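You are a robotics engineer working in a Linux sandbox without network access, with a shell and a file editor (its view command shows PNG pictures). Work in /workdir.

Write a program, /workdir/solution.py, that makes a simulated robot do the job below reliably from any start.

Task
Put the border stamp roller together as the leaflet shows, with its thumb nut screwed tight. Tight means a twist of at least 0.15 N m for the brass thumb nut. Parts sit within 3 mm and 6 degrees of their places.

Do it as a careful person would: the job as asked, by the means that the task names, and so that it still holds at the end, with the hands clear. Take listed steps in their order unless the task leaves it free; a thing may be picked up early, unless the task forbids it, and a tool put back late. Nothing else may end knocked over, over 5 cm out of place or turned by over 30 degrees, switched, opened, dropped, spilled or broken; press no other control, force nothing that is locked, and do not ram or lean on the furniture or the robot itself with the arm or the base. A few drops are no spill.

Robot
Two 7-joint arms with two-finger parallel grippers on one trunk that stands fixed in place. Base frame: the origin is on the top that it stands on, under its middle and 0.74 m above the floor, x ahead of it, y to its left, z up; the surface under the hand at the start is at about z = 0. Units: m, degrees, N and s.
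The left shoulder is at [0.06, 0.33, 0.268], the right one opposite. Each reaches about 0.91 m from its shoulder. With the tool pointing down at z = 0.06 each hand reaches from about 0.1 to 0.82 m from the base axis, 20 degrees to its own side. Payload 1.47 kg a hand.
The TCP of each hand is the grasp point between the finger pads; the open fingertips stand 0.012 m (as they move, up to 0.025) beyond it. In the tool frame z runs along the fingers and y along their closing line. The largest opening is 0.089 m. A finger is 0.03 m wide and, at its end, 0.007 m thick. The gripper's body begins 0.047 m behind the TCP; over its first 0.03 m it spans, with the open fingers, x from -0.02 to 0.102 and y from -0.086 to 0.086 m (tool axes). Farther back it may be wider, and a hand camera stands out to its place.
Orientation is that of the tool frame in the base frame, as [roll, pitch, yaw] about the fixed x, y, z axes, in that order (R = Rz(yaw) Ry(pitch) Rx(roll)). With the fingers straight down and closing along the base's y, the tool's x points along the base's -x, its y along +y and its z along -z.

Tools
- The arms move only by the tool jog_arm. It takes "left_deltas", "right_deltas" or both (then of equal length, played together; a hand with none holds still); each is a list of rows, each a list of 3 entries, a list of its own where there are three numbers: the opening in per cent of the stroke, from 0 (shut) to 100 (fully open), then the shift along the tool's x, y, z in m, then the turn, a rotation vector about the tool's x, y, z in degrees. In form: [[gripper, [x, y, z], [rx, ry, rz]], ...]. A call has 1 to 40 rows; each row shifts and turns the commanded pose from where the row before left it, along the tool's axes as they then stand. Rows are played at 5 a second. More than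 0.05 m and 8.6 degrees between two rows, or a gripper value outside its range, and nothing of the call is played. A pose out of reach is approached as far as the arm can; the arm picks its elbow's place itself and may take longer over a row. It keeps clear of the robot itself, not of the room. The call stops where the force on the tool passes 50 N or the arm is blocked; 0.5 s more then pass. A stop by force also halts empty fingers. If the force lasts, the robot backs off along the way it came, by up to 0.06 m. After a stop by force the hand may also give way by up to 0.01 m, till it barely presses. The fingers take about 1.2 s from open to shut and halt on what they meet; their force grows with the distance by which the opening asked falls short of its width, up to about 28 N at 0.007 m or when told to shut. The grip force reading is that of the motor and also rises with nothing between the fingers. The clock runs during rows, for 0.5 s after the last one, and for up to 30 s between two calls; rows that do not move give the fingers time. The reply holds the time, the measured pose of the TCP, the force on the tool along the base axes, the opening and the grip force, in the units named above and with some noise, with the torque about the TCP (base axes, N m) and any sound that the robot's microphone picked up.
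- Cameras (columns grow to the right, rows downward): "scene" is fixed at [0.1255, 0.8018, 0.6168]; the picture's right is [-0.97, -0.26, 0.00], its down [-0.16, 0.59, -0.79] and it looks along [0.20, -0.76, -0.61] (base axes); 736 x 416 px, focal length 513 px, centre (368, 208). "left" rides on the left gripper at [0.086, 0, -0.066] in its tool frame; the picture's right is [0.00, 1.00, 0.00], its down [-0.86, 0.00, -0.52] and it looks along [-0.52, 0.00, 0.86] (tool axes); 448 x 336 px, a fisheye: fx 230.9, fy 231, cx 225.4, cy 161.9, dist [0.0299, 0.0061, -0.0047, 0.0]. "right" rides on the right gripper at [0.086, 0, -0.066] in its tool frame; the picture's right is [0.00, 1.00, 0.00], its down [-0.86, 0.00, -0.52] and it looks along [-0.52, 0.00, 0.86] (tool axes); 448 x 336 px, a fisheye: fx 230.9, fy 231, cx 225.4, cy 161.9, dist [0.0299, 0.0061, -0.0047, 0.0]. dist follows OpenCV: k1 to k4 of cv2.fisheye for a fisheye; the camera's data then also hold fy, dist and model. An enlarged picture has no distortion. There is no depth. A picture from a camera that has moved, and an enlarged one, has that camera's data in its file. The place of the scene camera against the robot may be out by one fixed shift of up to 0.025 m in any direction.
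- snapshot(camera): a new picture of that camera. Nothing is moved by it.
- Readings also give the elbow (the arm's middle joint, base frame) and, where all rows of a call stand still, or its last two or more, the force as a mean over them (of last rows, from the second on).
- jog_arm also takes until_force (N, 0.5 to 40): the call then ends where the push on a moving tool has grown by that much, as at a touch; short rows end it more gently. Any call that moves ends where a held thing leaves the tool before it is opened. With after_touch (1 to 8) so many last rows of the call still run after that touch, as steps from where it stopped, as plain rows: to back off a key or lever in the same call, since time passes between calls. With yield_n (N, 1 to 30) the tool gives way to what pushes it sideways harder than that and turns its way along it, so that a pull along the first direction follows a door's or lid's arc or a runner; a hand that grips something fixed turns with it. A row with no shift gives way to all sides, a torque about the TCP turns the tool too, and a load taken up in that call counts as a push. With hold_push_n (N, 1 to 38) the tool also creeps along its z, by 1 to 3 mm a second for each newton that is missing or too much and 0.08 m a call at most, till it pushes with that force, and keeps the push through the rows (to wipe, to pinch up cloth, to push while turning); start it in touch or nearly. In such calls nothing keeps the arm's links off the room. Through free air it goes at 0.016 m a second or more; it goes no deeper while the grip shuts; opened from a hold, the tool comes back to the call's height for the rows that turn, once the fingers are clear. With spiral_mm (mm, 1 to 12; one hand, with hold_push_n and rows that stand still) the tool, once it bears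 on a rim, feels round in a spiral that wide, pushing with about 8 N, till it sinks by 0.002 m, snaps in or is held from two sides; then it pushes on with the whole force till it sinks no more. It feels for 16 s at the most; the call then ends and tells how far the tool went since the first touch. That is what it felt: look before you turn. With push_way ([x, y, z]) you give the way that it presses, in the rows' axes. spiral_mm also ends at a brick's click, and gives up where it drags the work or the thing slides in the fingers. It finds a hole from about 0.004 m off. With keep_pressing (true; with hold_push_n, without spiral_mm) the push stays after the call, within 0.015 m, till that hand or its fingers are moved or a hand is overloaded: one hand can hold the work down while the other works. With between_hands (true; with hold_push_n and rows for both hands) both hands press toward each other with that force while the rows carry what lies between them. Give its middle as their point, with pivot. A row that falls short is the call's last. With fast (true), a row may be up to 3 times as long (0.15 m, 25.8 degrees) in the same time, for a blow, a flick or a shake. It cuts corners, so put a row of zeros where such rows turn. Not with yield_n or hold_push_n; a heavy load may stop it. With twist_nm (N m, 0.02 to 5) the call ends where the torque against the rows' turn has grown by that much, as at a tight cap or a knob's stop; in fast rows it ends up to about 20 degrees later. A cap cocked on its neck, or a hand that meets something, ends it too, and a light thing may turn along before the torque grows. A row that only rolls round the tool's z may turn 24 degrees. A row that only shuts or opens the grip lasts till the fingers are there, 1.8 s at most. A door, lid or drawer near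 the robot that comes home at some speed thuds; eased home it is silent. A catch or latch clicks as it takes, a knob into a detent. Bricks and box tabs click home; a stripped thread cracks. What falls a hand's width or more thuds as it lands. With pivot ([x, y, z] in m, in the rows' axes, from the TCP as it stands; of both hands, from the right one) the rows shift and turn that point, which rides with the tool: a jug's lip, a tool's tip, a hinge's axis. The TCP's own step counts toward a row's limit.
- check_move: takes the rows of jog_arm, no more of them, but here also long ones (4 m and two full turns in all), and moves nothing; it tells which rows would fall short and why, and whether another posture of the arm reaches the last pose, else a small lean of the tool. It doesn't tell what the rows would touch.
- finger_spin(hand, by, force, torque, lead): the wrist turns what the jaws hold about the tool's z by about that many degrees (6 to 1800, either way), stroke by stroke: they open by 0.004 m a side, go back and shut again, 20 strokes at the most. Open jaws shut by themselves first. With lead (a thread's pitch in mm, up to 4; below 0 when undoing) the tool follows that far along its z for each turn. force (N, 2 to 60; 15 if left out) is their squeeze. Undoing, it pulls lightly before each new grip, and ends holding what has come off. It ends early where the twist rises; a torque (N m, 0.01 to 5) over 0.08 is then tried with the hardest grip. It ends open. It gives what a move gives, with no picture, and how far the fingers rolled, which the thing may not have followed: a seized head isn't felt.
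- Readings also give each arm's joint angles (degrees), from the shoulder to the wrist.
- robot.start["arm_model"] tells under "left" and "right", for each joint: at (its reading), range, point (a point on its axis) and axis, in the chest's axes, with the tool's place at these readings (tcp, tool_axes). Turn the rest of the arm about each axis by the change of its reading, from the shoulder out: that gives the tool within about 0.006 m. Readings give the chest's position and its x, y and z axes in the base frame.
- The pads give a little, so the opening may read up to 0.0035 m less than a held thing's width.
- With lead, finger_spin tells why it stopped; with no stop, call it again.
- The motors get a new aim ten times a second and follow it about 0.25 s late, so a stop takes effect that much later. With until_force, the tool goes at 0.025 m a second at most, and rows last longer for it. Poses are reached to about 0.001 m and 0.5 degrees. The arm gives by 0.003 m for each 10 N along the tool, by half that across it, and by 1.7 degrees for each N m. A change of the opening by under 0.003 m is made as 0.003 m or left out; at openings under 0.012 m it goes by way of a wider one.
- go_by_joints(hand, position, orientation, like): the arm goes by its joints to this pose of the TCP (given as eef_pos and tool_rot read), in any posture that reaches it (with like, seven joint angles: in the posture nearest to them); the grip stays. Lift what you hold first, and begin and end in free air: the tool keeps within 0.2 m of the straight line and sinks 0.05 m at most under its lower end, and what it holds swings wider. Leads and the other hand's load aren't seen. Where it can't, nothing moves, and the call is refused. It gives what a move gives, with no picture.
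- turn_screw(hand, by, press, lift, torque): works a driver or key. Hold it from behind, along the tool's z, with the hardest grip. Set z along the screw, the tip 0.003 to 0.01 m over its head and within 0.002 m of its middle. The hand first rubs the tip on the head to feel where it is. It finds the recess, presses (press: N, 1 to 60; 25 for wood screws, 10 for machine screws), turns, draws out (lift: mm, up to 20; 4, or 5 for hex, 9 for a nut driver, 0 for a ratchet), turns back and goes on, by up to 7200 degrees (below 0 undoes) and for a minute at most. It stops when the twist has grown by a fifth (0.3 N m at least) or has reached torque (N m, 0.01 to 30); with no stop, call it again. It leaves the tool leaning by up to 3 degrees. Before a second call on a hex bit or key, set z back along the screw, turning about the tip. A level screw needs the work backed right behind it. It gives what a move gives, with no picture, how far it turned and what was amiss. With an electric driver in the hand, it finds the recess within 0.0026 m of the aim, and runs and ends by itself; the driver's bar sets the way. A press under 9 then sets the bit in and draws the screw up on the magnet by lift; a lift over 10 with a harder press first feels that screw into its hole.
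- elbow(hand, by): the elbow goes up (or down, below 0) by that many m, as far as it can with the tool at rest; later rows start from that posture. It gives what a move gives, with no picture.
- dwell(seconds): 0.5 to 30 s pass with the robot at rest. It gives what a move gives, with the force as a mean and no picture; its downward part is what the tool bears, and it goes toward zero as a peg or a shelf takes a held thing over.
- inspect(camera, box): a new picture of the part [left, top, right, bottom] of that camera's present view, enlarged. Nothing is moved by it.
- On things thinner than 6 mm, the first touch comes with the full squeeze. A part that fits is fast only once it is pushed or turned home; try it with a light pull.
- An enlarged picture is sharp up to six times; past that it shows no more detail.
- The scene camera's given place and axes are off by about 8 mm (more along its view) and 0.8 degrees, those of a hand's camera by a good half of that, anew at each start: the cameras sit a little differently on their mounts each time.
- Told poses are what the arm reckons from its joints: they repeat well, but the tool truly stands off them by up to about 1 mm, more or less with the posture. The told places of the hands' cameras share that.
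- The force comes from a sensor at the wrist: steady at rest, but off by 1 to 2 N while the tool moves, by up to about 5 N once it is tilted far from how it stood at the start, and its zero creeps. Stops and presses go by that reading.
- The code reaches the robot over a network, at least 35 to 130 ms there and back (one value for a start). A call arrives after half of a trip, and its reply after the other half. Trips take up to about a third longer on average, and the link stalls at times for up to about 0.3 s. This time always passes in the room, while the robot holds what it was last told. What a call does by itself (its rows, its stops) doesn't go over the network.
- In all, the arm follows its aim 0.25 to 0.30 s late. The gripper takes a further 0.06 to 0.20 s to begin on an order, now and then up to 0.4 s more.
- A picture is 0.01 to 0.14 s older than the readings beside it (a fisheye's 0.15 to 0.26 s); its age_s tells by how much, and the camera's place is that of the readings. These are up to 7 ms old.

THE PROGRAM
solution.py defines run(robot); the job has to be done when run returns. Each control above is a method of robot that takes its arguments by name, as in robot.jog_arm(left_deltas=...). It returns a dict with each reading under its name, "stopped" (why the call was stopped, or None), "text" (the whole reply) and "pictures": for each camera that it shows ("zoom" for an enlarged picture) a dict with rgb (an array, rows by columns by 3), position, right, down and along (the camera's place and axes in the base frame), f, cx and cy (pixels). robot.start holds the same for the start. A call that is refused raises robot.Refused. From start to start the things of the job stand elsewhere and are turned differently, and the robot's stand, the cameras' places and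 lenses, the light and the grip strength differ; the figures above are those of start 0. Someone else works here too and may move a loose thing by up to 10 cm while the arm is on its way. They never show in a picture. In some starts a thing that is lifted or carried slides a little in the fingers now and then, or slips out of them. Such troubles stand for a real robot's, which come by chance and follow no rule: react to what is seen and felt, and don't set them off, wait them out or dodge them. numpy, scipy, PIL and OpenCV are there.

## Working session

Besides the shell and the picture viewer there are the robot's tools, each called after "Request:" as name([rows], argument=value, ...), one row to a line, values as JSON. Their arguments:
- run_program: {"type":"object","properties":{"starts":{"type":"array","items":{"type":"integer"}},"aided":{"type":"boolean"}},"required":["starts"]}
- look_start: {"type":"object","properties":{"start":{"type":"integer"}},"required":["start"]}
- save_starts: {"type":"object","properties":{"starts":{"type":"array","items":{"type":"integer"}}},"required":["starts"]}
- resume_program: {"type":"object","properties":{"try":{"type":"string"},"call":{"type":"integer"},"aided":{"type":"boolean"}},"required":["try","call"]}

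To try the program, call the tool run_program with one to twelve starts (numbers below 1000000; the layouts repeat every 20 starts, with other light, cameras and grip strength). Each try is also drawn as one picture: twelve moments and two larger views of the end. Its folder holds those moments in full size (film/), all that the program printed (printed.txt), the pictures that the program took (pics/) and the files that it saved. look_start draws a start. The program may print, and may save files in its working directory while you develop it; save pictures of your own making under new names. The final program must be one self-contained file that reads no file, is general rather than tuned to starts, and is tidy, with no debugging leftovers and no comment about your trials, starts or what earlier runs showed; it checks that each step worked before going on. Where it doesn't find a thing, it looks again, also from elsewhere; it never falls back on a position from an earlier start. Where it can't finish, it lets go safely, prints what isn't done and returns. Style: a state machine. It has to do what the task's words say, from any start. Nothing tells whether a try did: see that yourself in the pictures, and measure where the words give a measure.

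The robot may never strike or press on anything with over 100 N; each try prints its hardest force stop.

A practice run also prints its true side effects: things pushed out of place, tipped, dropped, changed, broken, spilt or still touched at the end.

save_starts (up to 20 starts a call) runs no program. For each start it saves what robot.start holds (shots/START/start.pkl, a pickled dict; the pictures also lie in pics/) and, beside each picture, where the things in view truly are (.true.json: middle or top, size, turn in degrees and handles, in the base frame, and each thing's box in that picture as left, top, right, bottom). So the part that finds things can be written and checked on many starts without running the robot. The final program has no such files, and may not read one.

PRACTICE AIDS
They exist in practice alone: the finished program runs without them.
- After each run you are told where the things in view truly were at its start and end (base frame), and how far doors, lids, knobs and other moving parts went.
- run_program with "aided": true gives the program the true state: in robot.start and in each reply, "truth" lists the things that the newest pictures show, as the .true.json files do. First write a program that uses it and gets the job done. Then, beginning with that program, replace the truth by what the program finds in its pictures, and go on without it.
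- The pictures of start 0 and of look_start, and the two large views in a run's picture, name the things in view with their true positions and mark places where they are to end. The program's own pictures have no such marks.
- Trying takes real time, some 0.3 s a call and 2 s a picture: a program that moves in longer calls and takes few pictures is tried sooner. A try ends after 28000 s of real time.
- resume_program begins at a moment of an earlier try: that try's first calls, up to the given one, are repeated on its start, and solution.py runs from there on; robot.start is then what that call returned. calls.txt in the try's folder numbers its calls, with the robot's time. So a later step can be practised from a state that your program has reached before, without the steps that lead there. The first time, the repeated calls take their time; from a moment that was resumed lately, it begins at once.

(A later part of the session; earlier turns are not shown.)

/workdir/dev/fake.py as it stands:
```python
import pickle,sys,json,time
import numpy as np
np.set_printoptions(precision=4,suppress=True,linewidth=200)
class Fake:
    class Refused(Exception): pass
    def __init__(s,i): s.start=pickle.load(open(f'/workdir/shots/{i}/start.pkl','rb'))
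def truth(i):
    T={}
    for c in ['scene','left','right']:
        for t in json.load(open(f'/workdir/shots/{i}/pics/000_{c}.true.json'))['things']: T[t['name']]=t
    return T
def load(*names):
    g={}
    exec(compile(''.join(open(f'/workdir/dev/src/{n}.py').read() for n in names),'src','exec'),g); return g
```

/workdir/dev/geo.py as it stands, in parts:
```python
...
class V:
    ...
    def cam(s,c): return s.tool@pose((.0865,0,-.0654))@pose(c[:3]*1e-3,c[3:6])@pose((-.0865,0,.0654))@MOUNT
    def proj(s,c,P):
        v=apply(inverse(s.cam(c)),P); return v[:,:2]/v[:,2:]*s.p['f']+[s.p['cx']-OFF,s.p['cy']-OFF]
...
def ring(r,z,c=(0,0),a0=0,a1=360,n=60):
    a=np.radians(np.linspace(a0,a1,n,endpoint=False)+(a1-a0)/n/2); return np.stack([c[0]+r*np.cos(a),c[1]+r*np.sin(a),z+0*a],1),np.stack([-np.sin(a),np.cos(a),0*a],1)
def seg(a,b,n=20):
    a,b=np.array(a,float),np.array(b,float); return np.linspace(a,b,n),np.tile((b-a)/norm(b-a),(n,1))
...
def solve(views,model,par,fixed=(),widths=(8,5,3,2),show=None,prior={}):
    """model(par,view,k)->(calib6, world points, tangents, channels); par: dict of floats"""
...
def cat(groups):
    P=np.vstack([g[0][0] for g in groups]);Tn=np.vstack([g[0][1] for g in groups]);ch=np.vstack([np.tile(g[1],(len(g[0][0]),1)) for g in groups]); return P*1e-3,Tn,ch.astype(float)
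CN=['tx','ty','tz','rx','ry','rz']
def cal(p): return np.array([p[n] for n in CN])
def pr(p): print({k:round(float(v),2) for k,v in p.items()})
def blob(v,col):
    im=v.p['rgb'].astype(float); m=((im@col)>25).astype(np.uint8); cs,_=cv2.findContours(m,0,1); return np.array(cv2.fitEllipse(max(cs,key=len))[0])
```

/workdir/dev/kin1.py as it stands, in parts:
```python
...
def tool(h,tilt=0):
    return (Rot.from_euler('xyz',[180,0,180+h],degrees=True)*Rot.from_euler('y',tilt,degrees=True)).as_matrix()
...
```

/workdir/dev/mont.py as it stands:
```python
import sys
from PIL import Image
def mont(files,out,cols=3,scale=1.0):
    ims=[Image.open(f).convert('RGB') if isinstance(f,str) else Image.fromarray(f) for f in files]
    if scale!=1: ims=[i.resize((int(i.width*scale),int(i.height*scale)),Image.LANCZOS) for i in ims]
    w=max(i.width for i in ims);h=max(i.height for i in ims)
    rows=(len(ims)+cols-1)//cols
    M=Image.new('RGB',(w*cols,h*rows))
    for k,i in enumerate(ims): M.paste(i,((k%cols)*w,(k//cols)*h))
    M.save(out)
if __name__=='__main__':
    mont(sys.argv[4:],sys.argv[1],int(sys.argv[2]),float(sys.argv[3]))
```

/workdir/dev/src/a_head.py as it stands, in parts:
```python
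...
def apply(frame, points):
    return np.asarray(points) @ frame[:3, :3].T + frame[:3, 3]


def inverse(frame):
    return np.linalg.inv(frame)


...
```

View /workdir/dev/a.png

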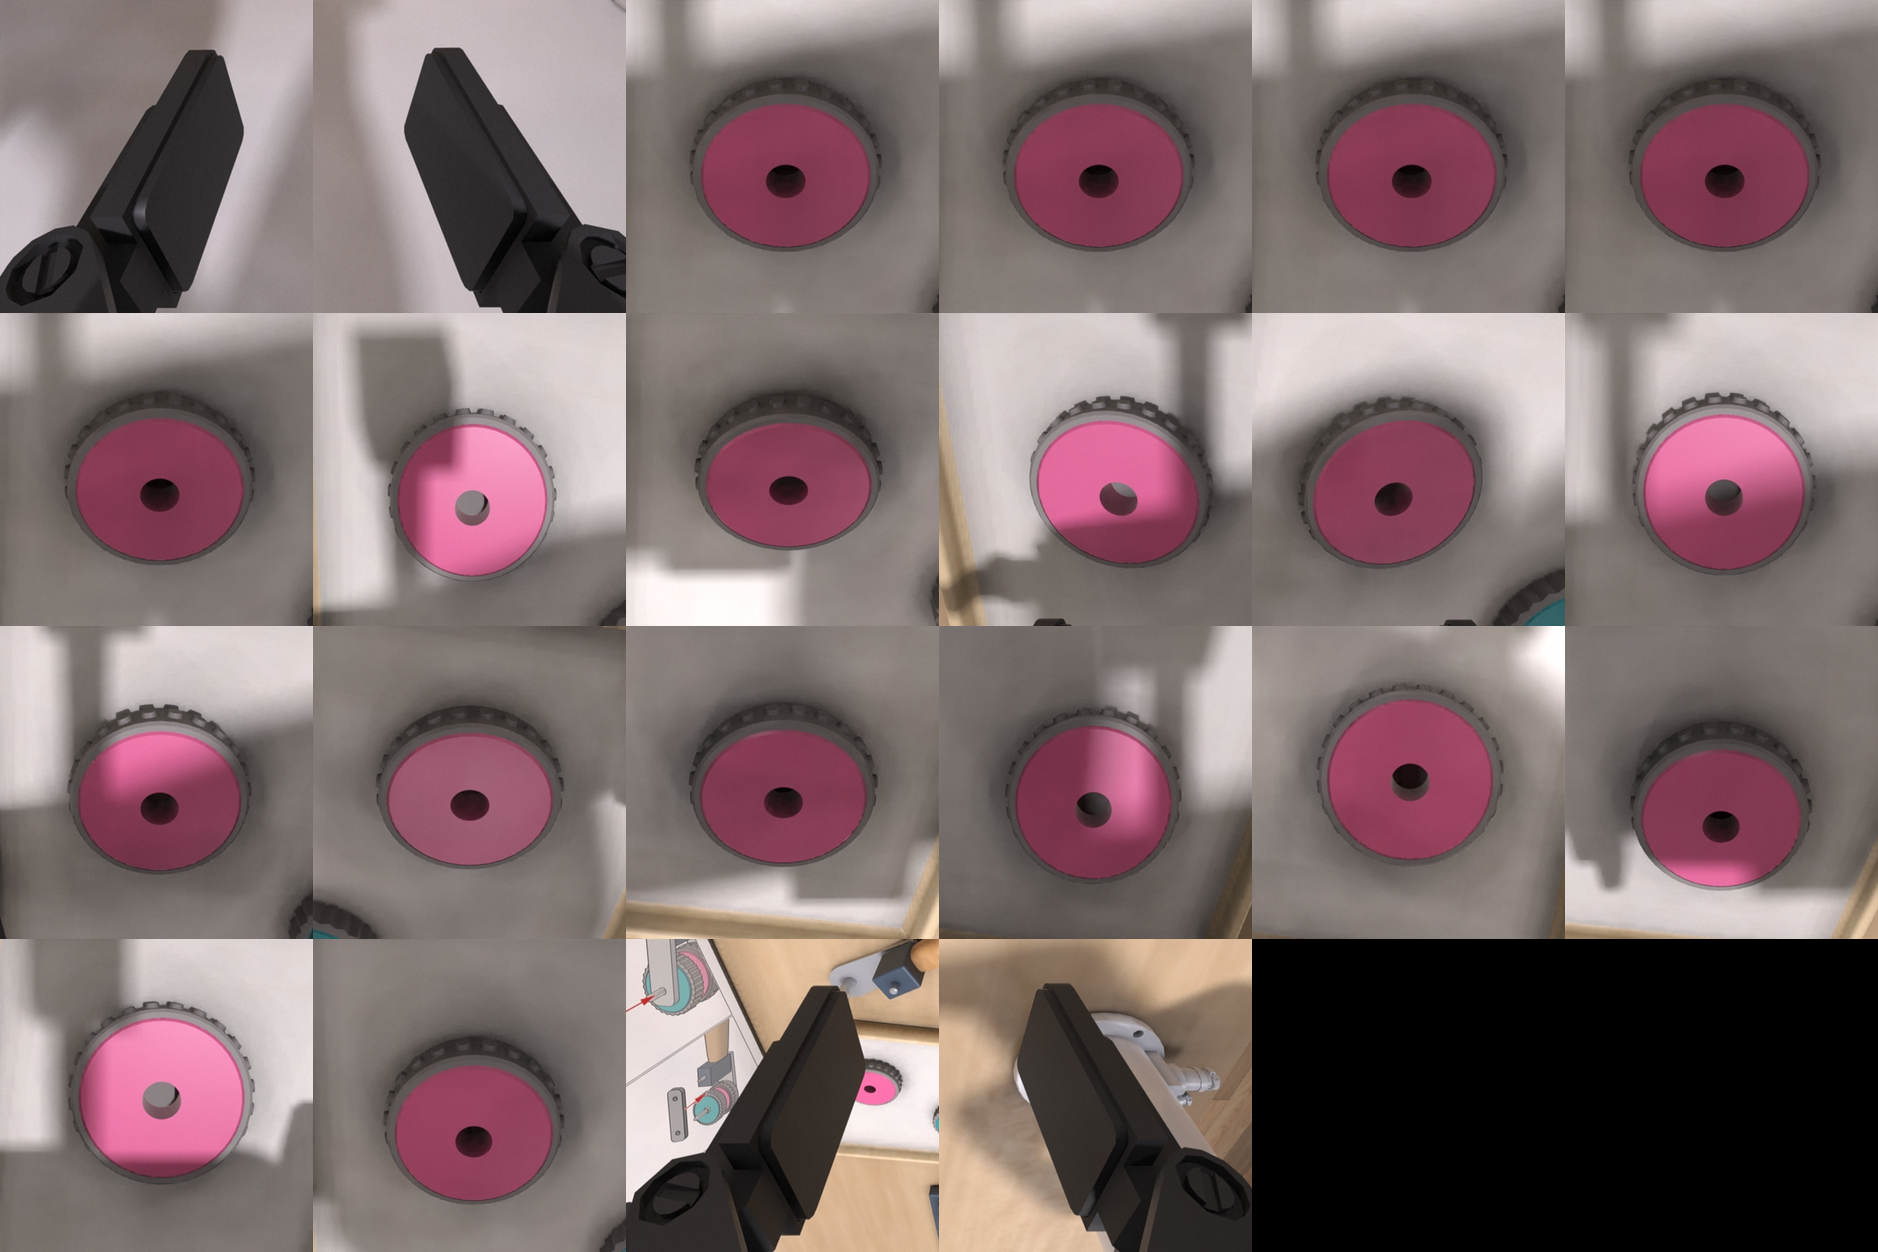

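View /workdir/start0/pics/000_scene.png

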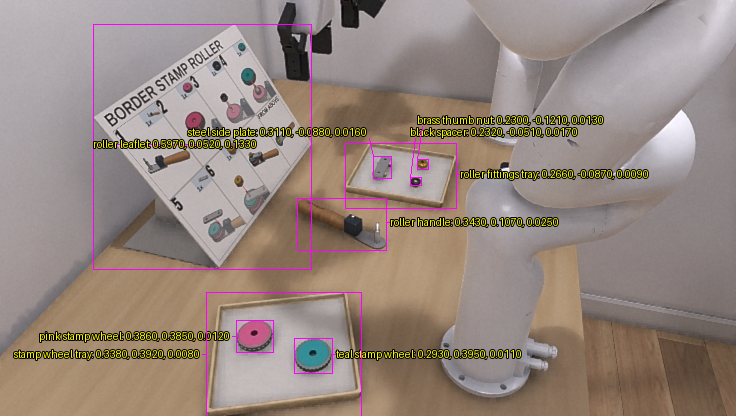

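```bash
cd /workdir/dev && cat > t4.py <<'EOF'
from geo import *
CAL={}
for st in (0,6,8,9):
  run=f'006_start{st}'; tag='pink'
  for use in ('cam','tool'):
    T,S,D=pickle.load(open(f'../runs/{run}/d.pkl','rb')); c=np.array(T['pink stamp wheel']['centre'])*1e3
    vs=[V(d,use) for d in D if d['tag']==tag]
    B=[blob(v,[.4,-1,.6]) for v in vs]
    s=least_squares(lambda x:np.r_[np.concatenate([v.proj(x,np.array([[x[6],x[7],18]])*1e-3)[0]-b for v,b in zip(vs,B)]),x[:3]/1,x[3:6]*5],[0]*6+[c[0],c[1]])
    par=dict(zip(CN+['x','y'],s.x)); par.update(z=18,r=22.5,h=5.25,dz=-.68)
    def model(p,v,k):
        o=np.array([p.get(f'{a}{k}',0) for a in 'xyz'])
        P,Tn,ch=cat([(ring(p['r'],p['z']+p['dz'],(p['x'],p['y'])),[-1,1,0]),(ring(p['h'],p['z'],(p['x'],p['y'])),[0,0,0])]); return cal(p),P+o*1e-3,Tn,ch
    par=solve(vs,model,par,fixed=[],widths=(12,8,5,3,2)); print(run,use,c); pr(par)
    ex={f'{a}{k}':0. for k in range(len(vs)) for a in 'xyz'}; par.update(ex)
    par=solve(vs,model,par,fixed=[],widths=(4,3,2),prior={n:.3 for n in ex}); pr({k:v for k,v in par.items() if k not in ex})
    print(np.array([par[n] for n in ex]).reshape(-1,3).T.round(2))
    CAL[st,use]=par
pickle.dump(CAL,open('cal006.pkl','wb'))
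EOF
time python t4.py
```

```text
median res px 0.451 215
006_start0 cam [386. 385.  12.]
{'tx': -0.31, 'ty': -5.25, 'tz': 2.73, 'rx': -0.74, 'ry': -1.87, 'rz': -2.83, 'x': 358.63, 'y': 408.64, 'z': 19.28, 'r': 20.9, 'h': 4.56, 'dz': 1.14}
median res px 0.308 272
{'tx': -0.28, 'ty': -6.8, 'tz': 2.84, 'rx': -1.35, 'ry': -1.95, 'rz': -3.08, 'x': 358.59, 'y': 408.61, 'z': 19.63, 'r': 20.7, 'h': 4.51, 'dz': 1.37}
[[ 0.14 -0.    0.02 -0.15 -0.2  -0.08 -0.06  0.07 -0.07 -0.23  0.24  0.    0.41  0.14]
 [ 0.03 -0.07  0.03 -0.05 -0.06  0.35  0.04 -0.05  0.21 -0.08  0.02 -0.15  0.09 -0.04]
 [-0.   -0.05  0.06 -0.06  0.02  0.05  0.04 -0.09 -0.04  0.07  0.13  0.04 -0.02 -0.35]]
median res px 0.533 183
006_start0 tool [386. 385.  12.]
{'tx': 0.54, 'ty': -6.02, 'tz': -0.46, 'rx': -1.14, 'ry': -1.63, 'rz': -2.6, 'x': 358.31, 'y': 409.67, 'z': 19.29, 'r': 21.12, 'h': 4.45, 'dz': 1.47}
median res px 0.318 301
{'tx': -0.35, 'ty': -8.0, 'tz': -0.36, 'rx': -1.83, 'ry': -1.47, 'rz': -3.06, 'x': 358.39, 'y': 409.51, 'z': 20.07, 'r': 20.96, 'h': 4.51, 'dz': 0.76}
[[-0.07 -0.08  0.02  0.08  0.23 -0.08  0.03  0.07 -0.46 -0.83  0.12  0.08 -0.35  0.21]
 [ 0.04  0.    0.09 -0.12  0.07  0.01  0.05 -0.3   0.59 -0.02 -0.03 -0.09  0.01 -0.04]
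 [ 0.05 -0.04  0.48 -0.06 -0.03 -0.01  0.05 -0.64 -0.16  0.23  0.59  0.09 -0.04 -0.8 ]]
median res px 0.427 1676
006_start6 cam [410. 341.  12.]
{'tx': 2.11, 'ty': -0.99, 'tz': -4.18, 'rx': -0.24, 'ry': 0.46, 'rz': 0.19, 'x': 409.41, 'y': 341.37, 'z': 17.47, 'r': 22.4, 'h': 5.23, 'dz': -0.7}
median res px 0.073 1718
{'tx': 2.33, 'ty': -0.9, 'tz': -4.14, 'rx': -0.22, 'ry': 0.33, 'rz': 0.22, 'x': 409.42, 'y': 341.33, 'z': 17.74, 'r': 22.39, 'h': 5.23, 'dz': -0.69}
[[-0.04  0.04 -0.   -0.12 -0.06  0.02  0.   -0.05  0.05  0.05 -0.02 -0.13  0.18  0.08]
 [ 0.03 -0.14 -0.06 -0.24  0.03  0.34  0.09 -0.07  0.06 -0.06 -0.1   0.15 -0.06  0.22]
 [-0.04  0.1   0.09 -0.06  0.08  0.    0.05 -0.05 -0.26 -0.17  0.03 -0.11  0.29  0.03]]
median res px 0.342 1677
006_start6 tool [410. 341.  12.]
{'tx': 2.22, 'ty': -0.68, 'tz': -4.77, 'rx': -0.17, 'ry': 0.39, 'rz': 0.28, 'x': 409.43, 'y': 341.54, 'z': 18.06, 'r': 22.39, 'h': 5.23, 'dz': -0.69}
median res px 0.07 1718
{'tx': 2.31, 'ty': -0.69, 'tz': -4.95, 'rx': -0.18, 'ry': 0.33, 'rz': 0.31, 'x': 409.45, 'y': 341.59, 'z': 18.31, 'r': 22.4, 'h': 5.23, 'dz': -0.69}
[[ 0.   -0.   -0.05 -0.07 -0.08  0.13  0.08  0.04  0.   -0.04  0.05 -0.03  0.09 -0.1 ]
 [ 0.21  0.16 -0.02 -0.12 -0.04 -0.03 -0.04  0.01 -0.04 -0.15  0.09  0.01  0.09 -0.01]
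 [-0.04  0.08  0.   -0.16  0.06 -0.08 -0.15  0.18  0.16 -0.18  0.01  0.06  0.28 -0.24]]
median res px 0.401 1680
006_start8 cam [399. 338.  12.]
{'tx': 0.6, 'ty': -1.09, 'tz': 1.05, 'rx': -0.4, 'ry': -0.0, 'rz': 0.03, 'x': 399.34, 'y': 338.1, 'z': 17.03, 'r': 22.41, 'h': 5.21, 'dz': -0.68}
median res px 0.09 1722
{'tx': 1.08, 'ty': -1.07, 'tz': 1.1, 'rx': -0.4, 'ry': -0.24, 'rz': 0.04, 'x': 399.34, 'y': 338.13, 'z': 17.29, 'r': 22.41, 'h': 5.21, 'dz': -0.66}
[[ 0.02  0.02 -0.09 -0.03  0.22 -0.12 -0.24 -0.19 -0.06 -0.02  0.07  0.07  0.17  0.25]
 [ 0.06  0.05  0.03 -0.19 -0.07  0.05 -0.16 -0.01 -0.03  0.07 -0.04  0.01  0.03  0.08]
 [-0.04 -0.13  0.13 -0.09 -0.18  0.17 -0.04  0.06  0.11 -0.06  0.26 -0.04  0.13 -0.12]]
median res px 0.374 1680
006_start8 tool [399. 338.  12.]
{'tx': 0.78, 'ty': -0.73, 'tz': 0.41, 'rx': -0.25, 'ry': -0.17, 'rz': 0.01, 'x': 398.89, 'y': 337.8, 'z': 18.15, 'r': 22.39, 'h': 5.21, 'dz': -0.67}
median res px 0.089 1722
{'tx': 0.86, 'ty': -1.09, 'tz': 0.38, 'rx': -0.39, 'ry': -0.21, 'rz': -0.04, 'x': 398.88, 'y': 337.78, 'z': 18.18, 'r': 22.4, 'h': 5.21, 'dz': -0.66}
[[ 0.02  0.17 -0.22  0.05 -0.05 -0.04  0.09  0.01 -0.01  0.01  0.15 -0.07 -0.02 -0.09]
 [ 0.2   0.02 -0.03 -0.19  0.14  0.01 -0.04  0.15  0.06 -0.18 -0.01 -0.02 -0.03 -0.04]
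 [ 0.05 -0.05  0.22 -0.19 -0.04  0.08  0.12  0.06 -0.07 -0.11  0.02 -0.02  0.05 -0.09]]
median res px 0.341 1676
006_start9 cam [385. 397.  12.]
{'tx': -3.09, 'ty': 2.51, 'tz': -0.93, 'rx': 0.21, 'ry': 0.09, 'rz': -0.36, 'x': 385.05, 'y': 396.84, 'z': 17.19, 'r': 22.41, 'h': 5.23, 'dz': -0.68}
median res px 0.094 1720
{'tx': -2.9, 'ty': 2.42, 'tz': -0.9, 'rx': 0.14, 'ry': -0.02, 'rz': -0.29, 'x': 385.08, 'y': 396.92, 'z': 17.26, 'r': 22.43, 'h': 5.24, 'dz': -0.66}
[[-0.1  -0.04 -0.07  0.05  0.04  0.09  0.06  0.    0.11  0.03 -0.11  0.02  0.02 -0.2 ]
 [ 0.09 -0.13  0.06 -0.07 -0.01 -0.08  0.    0.17  0.18 -0.09 -0.22  0.01 -0.02  0.12]
 [-0.02 -0.13 -0.12 -0.26  0.04  0.09 -0.03  0.38  0.15 -0.1  -0.01  0.47  0.15 -0.24]]
median res px 0.336 1677
006_start9 tool [385. 397.  12.]
{'tx': -3.45, 'ty': 2.28, 'tz': -2.66, 'rx': 0.03, 'ry': 0.18, 'rz': -0.21, 'x': 384.96, 'y': 396.83, 'z': 18.87, 'r': 22.41, 'h': 5.23, 'dz': -0.67}
median res px 0.089 1720
{'tx': -3.08, 'ty': 2.47, 'tz': -2.52, 'rx': 0.08, 'ry': 0.03, 'rz': -0.16, 'x': 384.94, 'y': 396.79, 'z': 18.81, 'r': 22.43, 'h': 5.24, 'dz': -0.66}
[[ 0.09 -0.12 -0.1  -0.16  0.06  0.   -0.03  0.02  0.14 -0.11 -0.24  0.13  0.14  0.06]
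 [ 0.05 -0.04  0.18 -0.03 -0.1  -0.07 -0.04  0.01 -0.06  0.23 -0.11  0.    0.01  0.14]
 [ 0.03 -0.18  0.09  0.01  0.2   0.2  -0.01 -0.11 -0.06 -0.16 -0.09  0.02  0.23 -0.03]]
real	0m20.152s
user	0m34.212s
sys	0m0.361s
```

```bash
cd /workdir/dev && cat > t5.py <<'EOF'
from geo import *
CAL=pickle.load(open('cal006.pkl','rb'))
T,S,D=pickle.load(open(f'../runs/006_start8/d.pkl','rb'))
F=[d for d in D if d['tag']=='finger' and d['side']=='left']
ims=[]
for d in F:
    v=V(d,'tool'); c=cal(CAL[8,'tool']); print(d['width'])
    im=cv2.resize((255*(v.p['rgb']/255.)**.5).astype(np.uint8),None,fx=2,fy=2,interpolation=cv2.INTER_CUBIC)
    for s in (-1,1):
      for x in (-.015,.015):
        for z in np.arange(-.03,.0121,.006):
          for y,col in ((.0445,(0,255,0)),(.0515,(255,0,0))):
            q=v.proj(c,apply(v.tool,[[x,s*y,z]]))[0]*2+.5; cv2.circle(im,(int(q[0]),int(q[1])),2,col,-1)
    ims.append(im)
mont(ims,'a.png',2)
EOF
python t5.py
```

```text
0.0888
0.0888
```

View /workdir/dev/a.png

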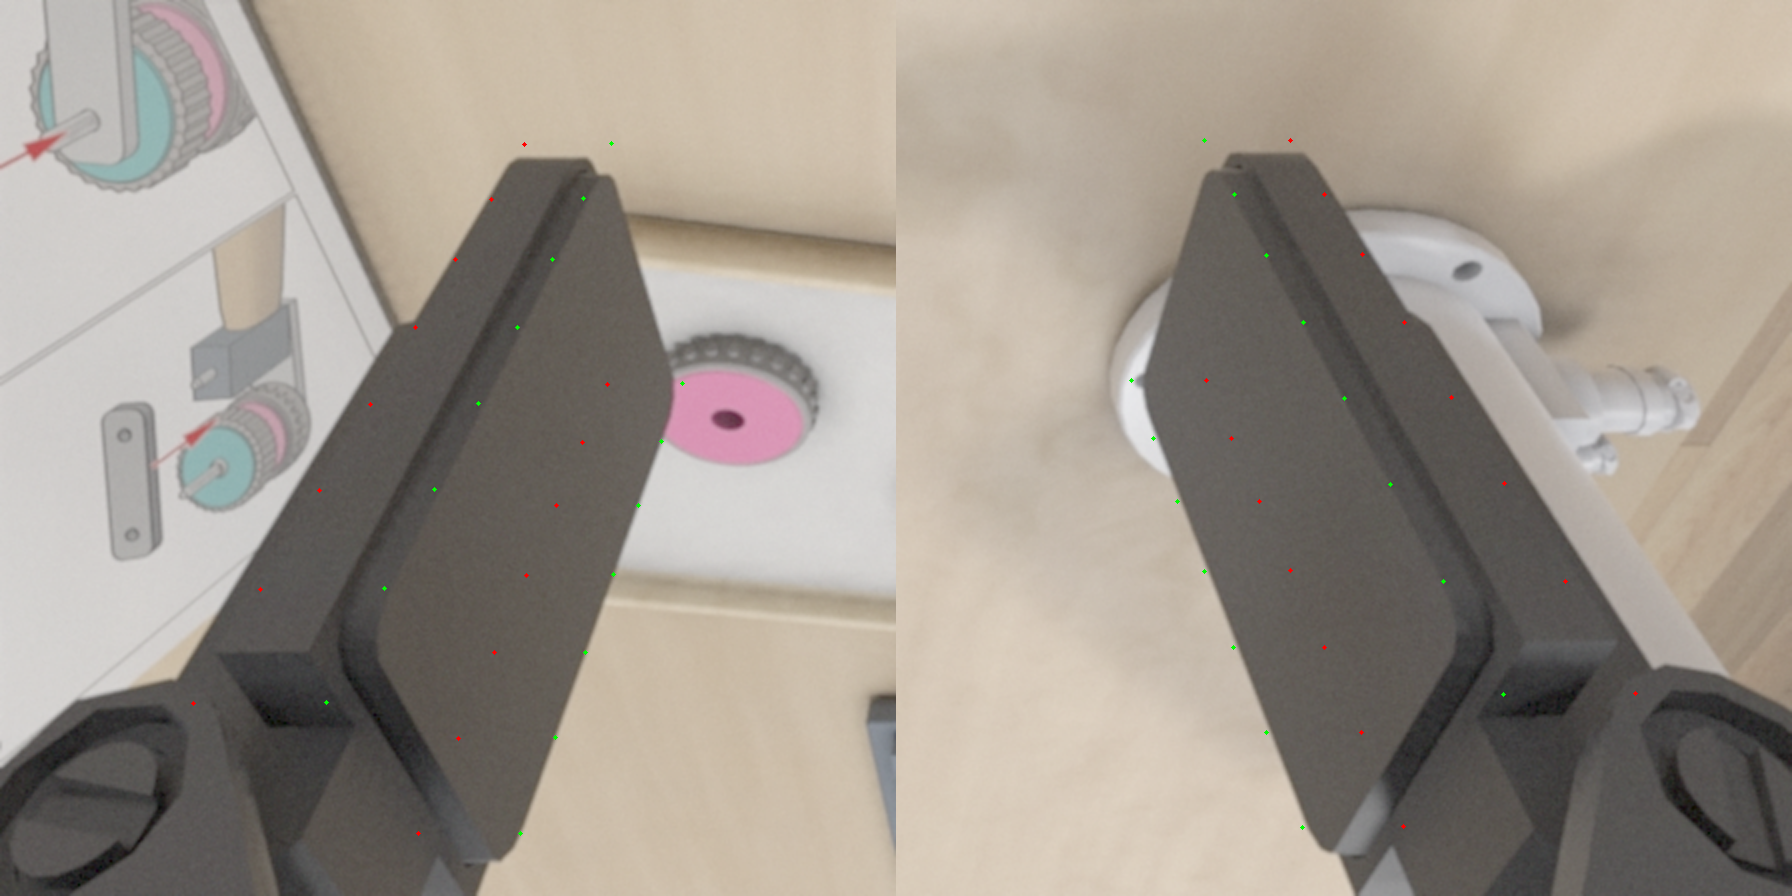

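```bash
cd /workdir/dev && cat > t6.py <<'EOF'
from geo import *
CAL=pickle.load(open('cal006.pkl','rb'))
def fmodel(p,v,s):
    g=[seg([p['a1'],s*p['w'],-27],[p['a1b'],s*p['w'],7],24),seg([11,s*p['w'],p['a2']],[-10,s*p['w'],p['a2']],16),
       seg([14,s*47.5,p['a3']],[14,s*51,p['a3']],10),seg([15,s*p['a4'],1],[15,s*p['a4b'],9],12),seg([8,s*p['a5'],-25],[8,s*p['a5b'],-6],16)]
    P=np.vstack([a for a,b in g])*1e-3; Tn=np.vstack([b for a,b in g])
    return apply(v.tool,P),Tn@v.tool[:3,:3].T,np.zeros((len(P),3))
views=[];cals=[];sides=[]
for st in (6,8,9):
    T,S,D=pickle.load(open(f'../runs/006_start{st}/d.pkl','rb'))
    for s,d in zip((-1,1),[d for d in D if d['tag']=='finger' and d['side']=='left']):
        views.append(V(d,'tool')); cals.append(cal(CAL[st,'tool'])); sides.append(s); print(d['width'])
par=dict(a1=-14.5,a1b=-14.5,w=44.4,a2=11.2,a3=11.6,a4=51.7,a4b=51.7,a5=58,a5b=58)
par=solve(views,lambda p,v,k:(cals[k],)+fmodel(p,v,sides[k]),par,fixed=['w'],widths=(12,8,5,3),show=(6,3,.7)); pr(par)
for j in range(3):
    q=dict(par); q.update(zip(CN,cals[2*j]))
    q=solve(views[2*j:2*j+2],lambda p,v,k:(cal(p),)+fmodel(p,v,sides[k]),q,fixed=list(par),widths=(5,3,2)); print(cal(q).round(2),cals[2*j].round(2))
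    v=views[2*j]; E=inverse(v.tool)@v.cam(cal(q))@inverse(v.cam(cals[2*j]))@v.tool; print('tcp diff',E[:3,3]*1e3)
EOF
python t6.py
```

```text
0.0889
0.0889
0.0888
0.0888
0.0887
0.0887
median res px 0.406 461
{'a1': -14.25, 'a1b': -14.36, 'w': 44.4, 'a2': 10.45, 'a3': 11.55, 'a4': 52.2, 'a4b': 52.17, 'a5': 58.5, 'a5b': 58.37}
median res px 0.144 153
[ 2.3  -1.04 -5.12 -0.27  0.35  0.2 ] [ 2.31 -0.69 -4.95 -0.18  0.33  0.31]
tcp diff [ 0.0098 -0.0681 -0.1427]
median res px 0.151 153
[ 1.03 -1.32  0.26 -0.48 -0.23 -0.05] [ 0.86 -1.09  0.38 -0.39 -0.21 -0.04]
tcp diff [ 0.1371 -0.1269 -0.1665]
median res px 0.114 153
[-3.11  2.14 -1.75 -0.03 -0.04 -0.23] [-3.08  2.47 -2.52  0.08  0.03 -0.16]
tcp diff [-0.1105 -0.101   0.6649]
```

View /workdir/dev/a.png

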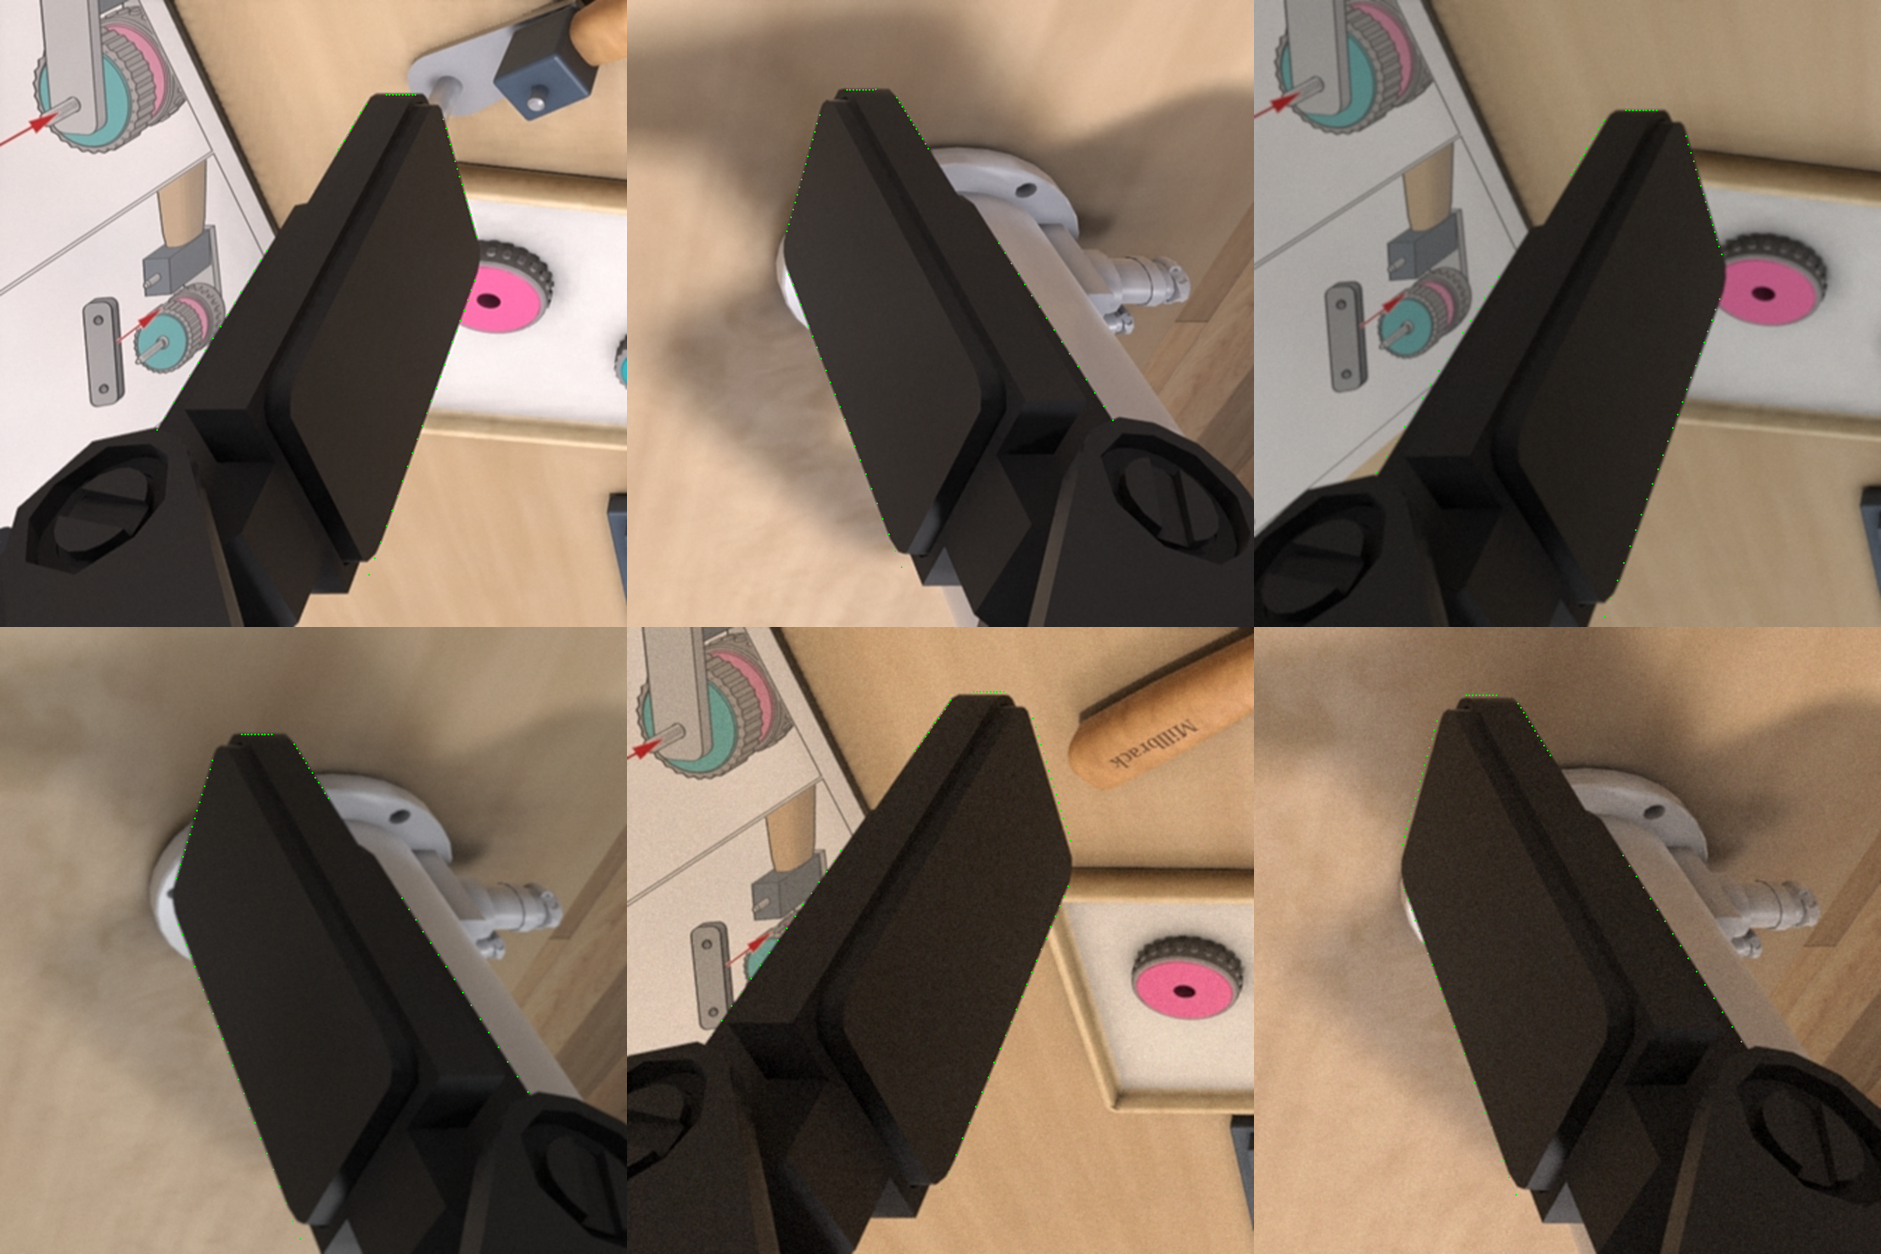

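```bash
cd /workdir/dev && python - <<'EOF'
import pickle
from mont import mont
T,S,D=pickle.load(open('../runs/005_start4/d.pkl','rb'))
print([(i,d['tag']) for i,d in enumerate(D)])
for k,t in T.items(): print(k,t['centre'],t['yaw'],t['size'])
mont([d['pic']['rgb'] for d in D if d['tag'] in('handle','axle','block')],'a.png',4,1)
EOF
cat x3.py
```

```text
[(0, 'finger'), (1, 'finger'), (2, 'finger'), (3, 'finger'), (4, 'pink'), (5, 'pink'), (6, 'pink'), (7, 'pink'), (8, 'pink'), (9, 'pink'), (10, 'pink'), (11, 'handle'), (12, 'handle'), (13, 'handle'), (14, 'axle'), (15, 'block'), (16, 'handle'), (17, 'handle'), (18, 'handle'), (19, 'axle'), (20, 'block'), (21, 'handle'), (22, 'handle'), (23, 'whole'), (24, 'teal stamp wheel'), (25, 'teal stamp wheel'), (26, 'teal stamp wheel'), (27, 'black spacer'), (28, 'black spacer'), (29, 'black spacer'), (30, 'brass thumb nut'), (31, 'brass thumb nut'), (32, 'brass thumb nut'), (33, 'steel side plate'), (34, 'steel side plate'), (35, 'steel side plate')]
roller handle [0.341, 0.151, 0.025] -55.0 [0.194, 0.032, 0.049]
pink stamp wheel [0.364, 0.376, 0.012] -100.0 [0.052, 0.052, 0.012]
black spacer [0.302, -0.117, 0.017] -62.0 [0.022, 0.022, 0.006]
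teal stamp wheel [0.29, 0.435, 0.011] -100.0 [0.052, 0.052, 0.01]
steel side plate [0.389, -0.11, 0.016] -62.0 [0.078, 0.022, 0.004]
brass thumb nut [0.335, -0.179, 0.013] -62.0 [0.024, 0.024, 0.014]
roller leaflet [0.605, 0.097, 0.133] -89.0 [0.42, 0.193, 0.265]
roller fittings tray [0.35, -0.131, 0.009] -62.0 [0.18, 0.2, 0.017]
stamp wheel tray [0.326, 0.408, 0.008] -100.0 [0.18, 0.2, 0.016]
def run(robot):
    c=Cell(robot); setup(c); T=get_truth(robot); L,R=c.left,c.right
    def fingers(a):
        for s in (-1,1): zoom(a,'finger',apply(a.pose,[[x,s*y,z] for x in (-.015,.015) for y in (.044,.052) for z in (.012,-.012)]),20)
    try:
        goto(R,[[hand_pose((.35,-.3,.55),h)] for h in (-90,-60,-30)]); settle(R); fingers(R)
        set_leaflet(c,T)
        p=np.array(T['pink stamp wheel']['centre'])
        goto(L,[[hand_pose(p+[0,0,.075],60)]]); settle(L); fingers(L)
        for h,dx,z in ((60,0,.075),(60,.06,.05),(60,-.02,.05),(150,0,.05),(240,0,.075),(240,.06,.05),(310,0,.06)):
            L.move(hand_pose(p+[0,0,z],h)@pose((-dx,0,0))); settle(L); zoom(L,'pink',cube(p,.036))
        h=T['roller handle']; H=flat(h['centre'][:2]+[0],h['yaw'])@pose((-.081,0,0))
        b=apply(H,[.03,0,.03])
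        goto(L,[[hand_pose(b+[0,0,.07],h['yaw']+90)]])
        for k,dx,z,lean in ((90,.06,.07,0),(90,0,.07,0),(90,-.06,.05,0),(180,0,.07,0),(180,.05,.06,0),(270,-.05,.05,0),(270,.06,.06,0),(330,0,.07,0)):
            L.move(hand_pose(b+[0,0,z],h['yaw']+k)@pose((-dx,0,0))); settle(L)
            zoom(L,'handle',apply(H,[[x,y,z] for x in (-.022,.08) for y in (-.02,.02) for z in (0,.05)]))
            if k==90 and dx<0 or k==270 and dx<0:
                zoom(L,'axle',cube(apply(H,[0,0,.027]),.012,.027)); zoom(L,'block',cube(apply(H,[.058,0,.022]),.02,.022))
        goto(L,[[hand_pose(apply(H,[.09,0,.2]),h['yaw']+90)]]); settle(L)
        zoom(L,'whole',apply(H,[[x,y,z] for x in (-.025,.185) for y in (-.02,.02) for z in (0,.05)]))
        for n,r in (('teal stamp wheel',.036),('black spacer',.02),('brass thumb nut',.02),('steel side plate',.046)):
            p=np.array(T[n]['centre']); h=T[n]['yaw']+180
            goto(L,[[hand_pose(p+[0,0,.06],h)]])
            for k,dx,z in ((0,.07,.05),(0,-.04,.04),(90,-.04,.04)):
                L.move(hand_pose(p+[0,0,z],h+k)@pose((-dx,0,0))); settle(L); zoom(L,n,cube(p,r))
    except Setback as e: print('SETBACK',e)
    pickle.dump((T,robot.start['pictures'],D),open('d.pkl','wb'))
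```

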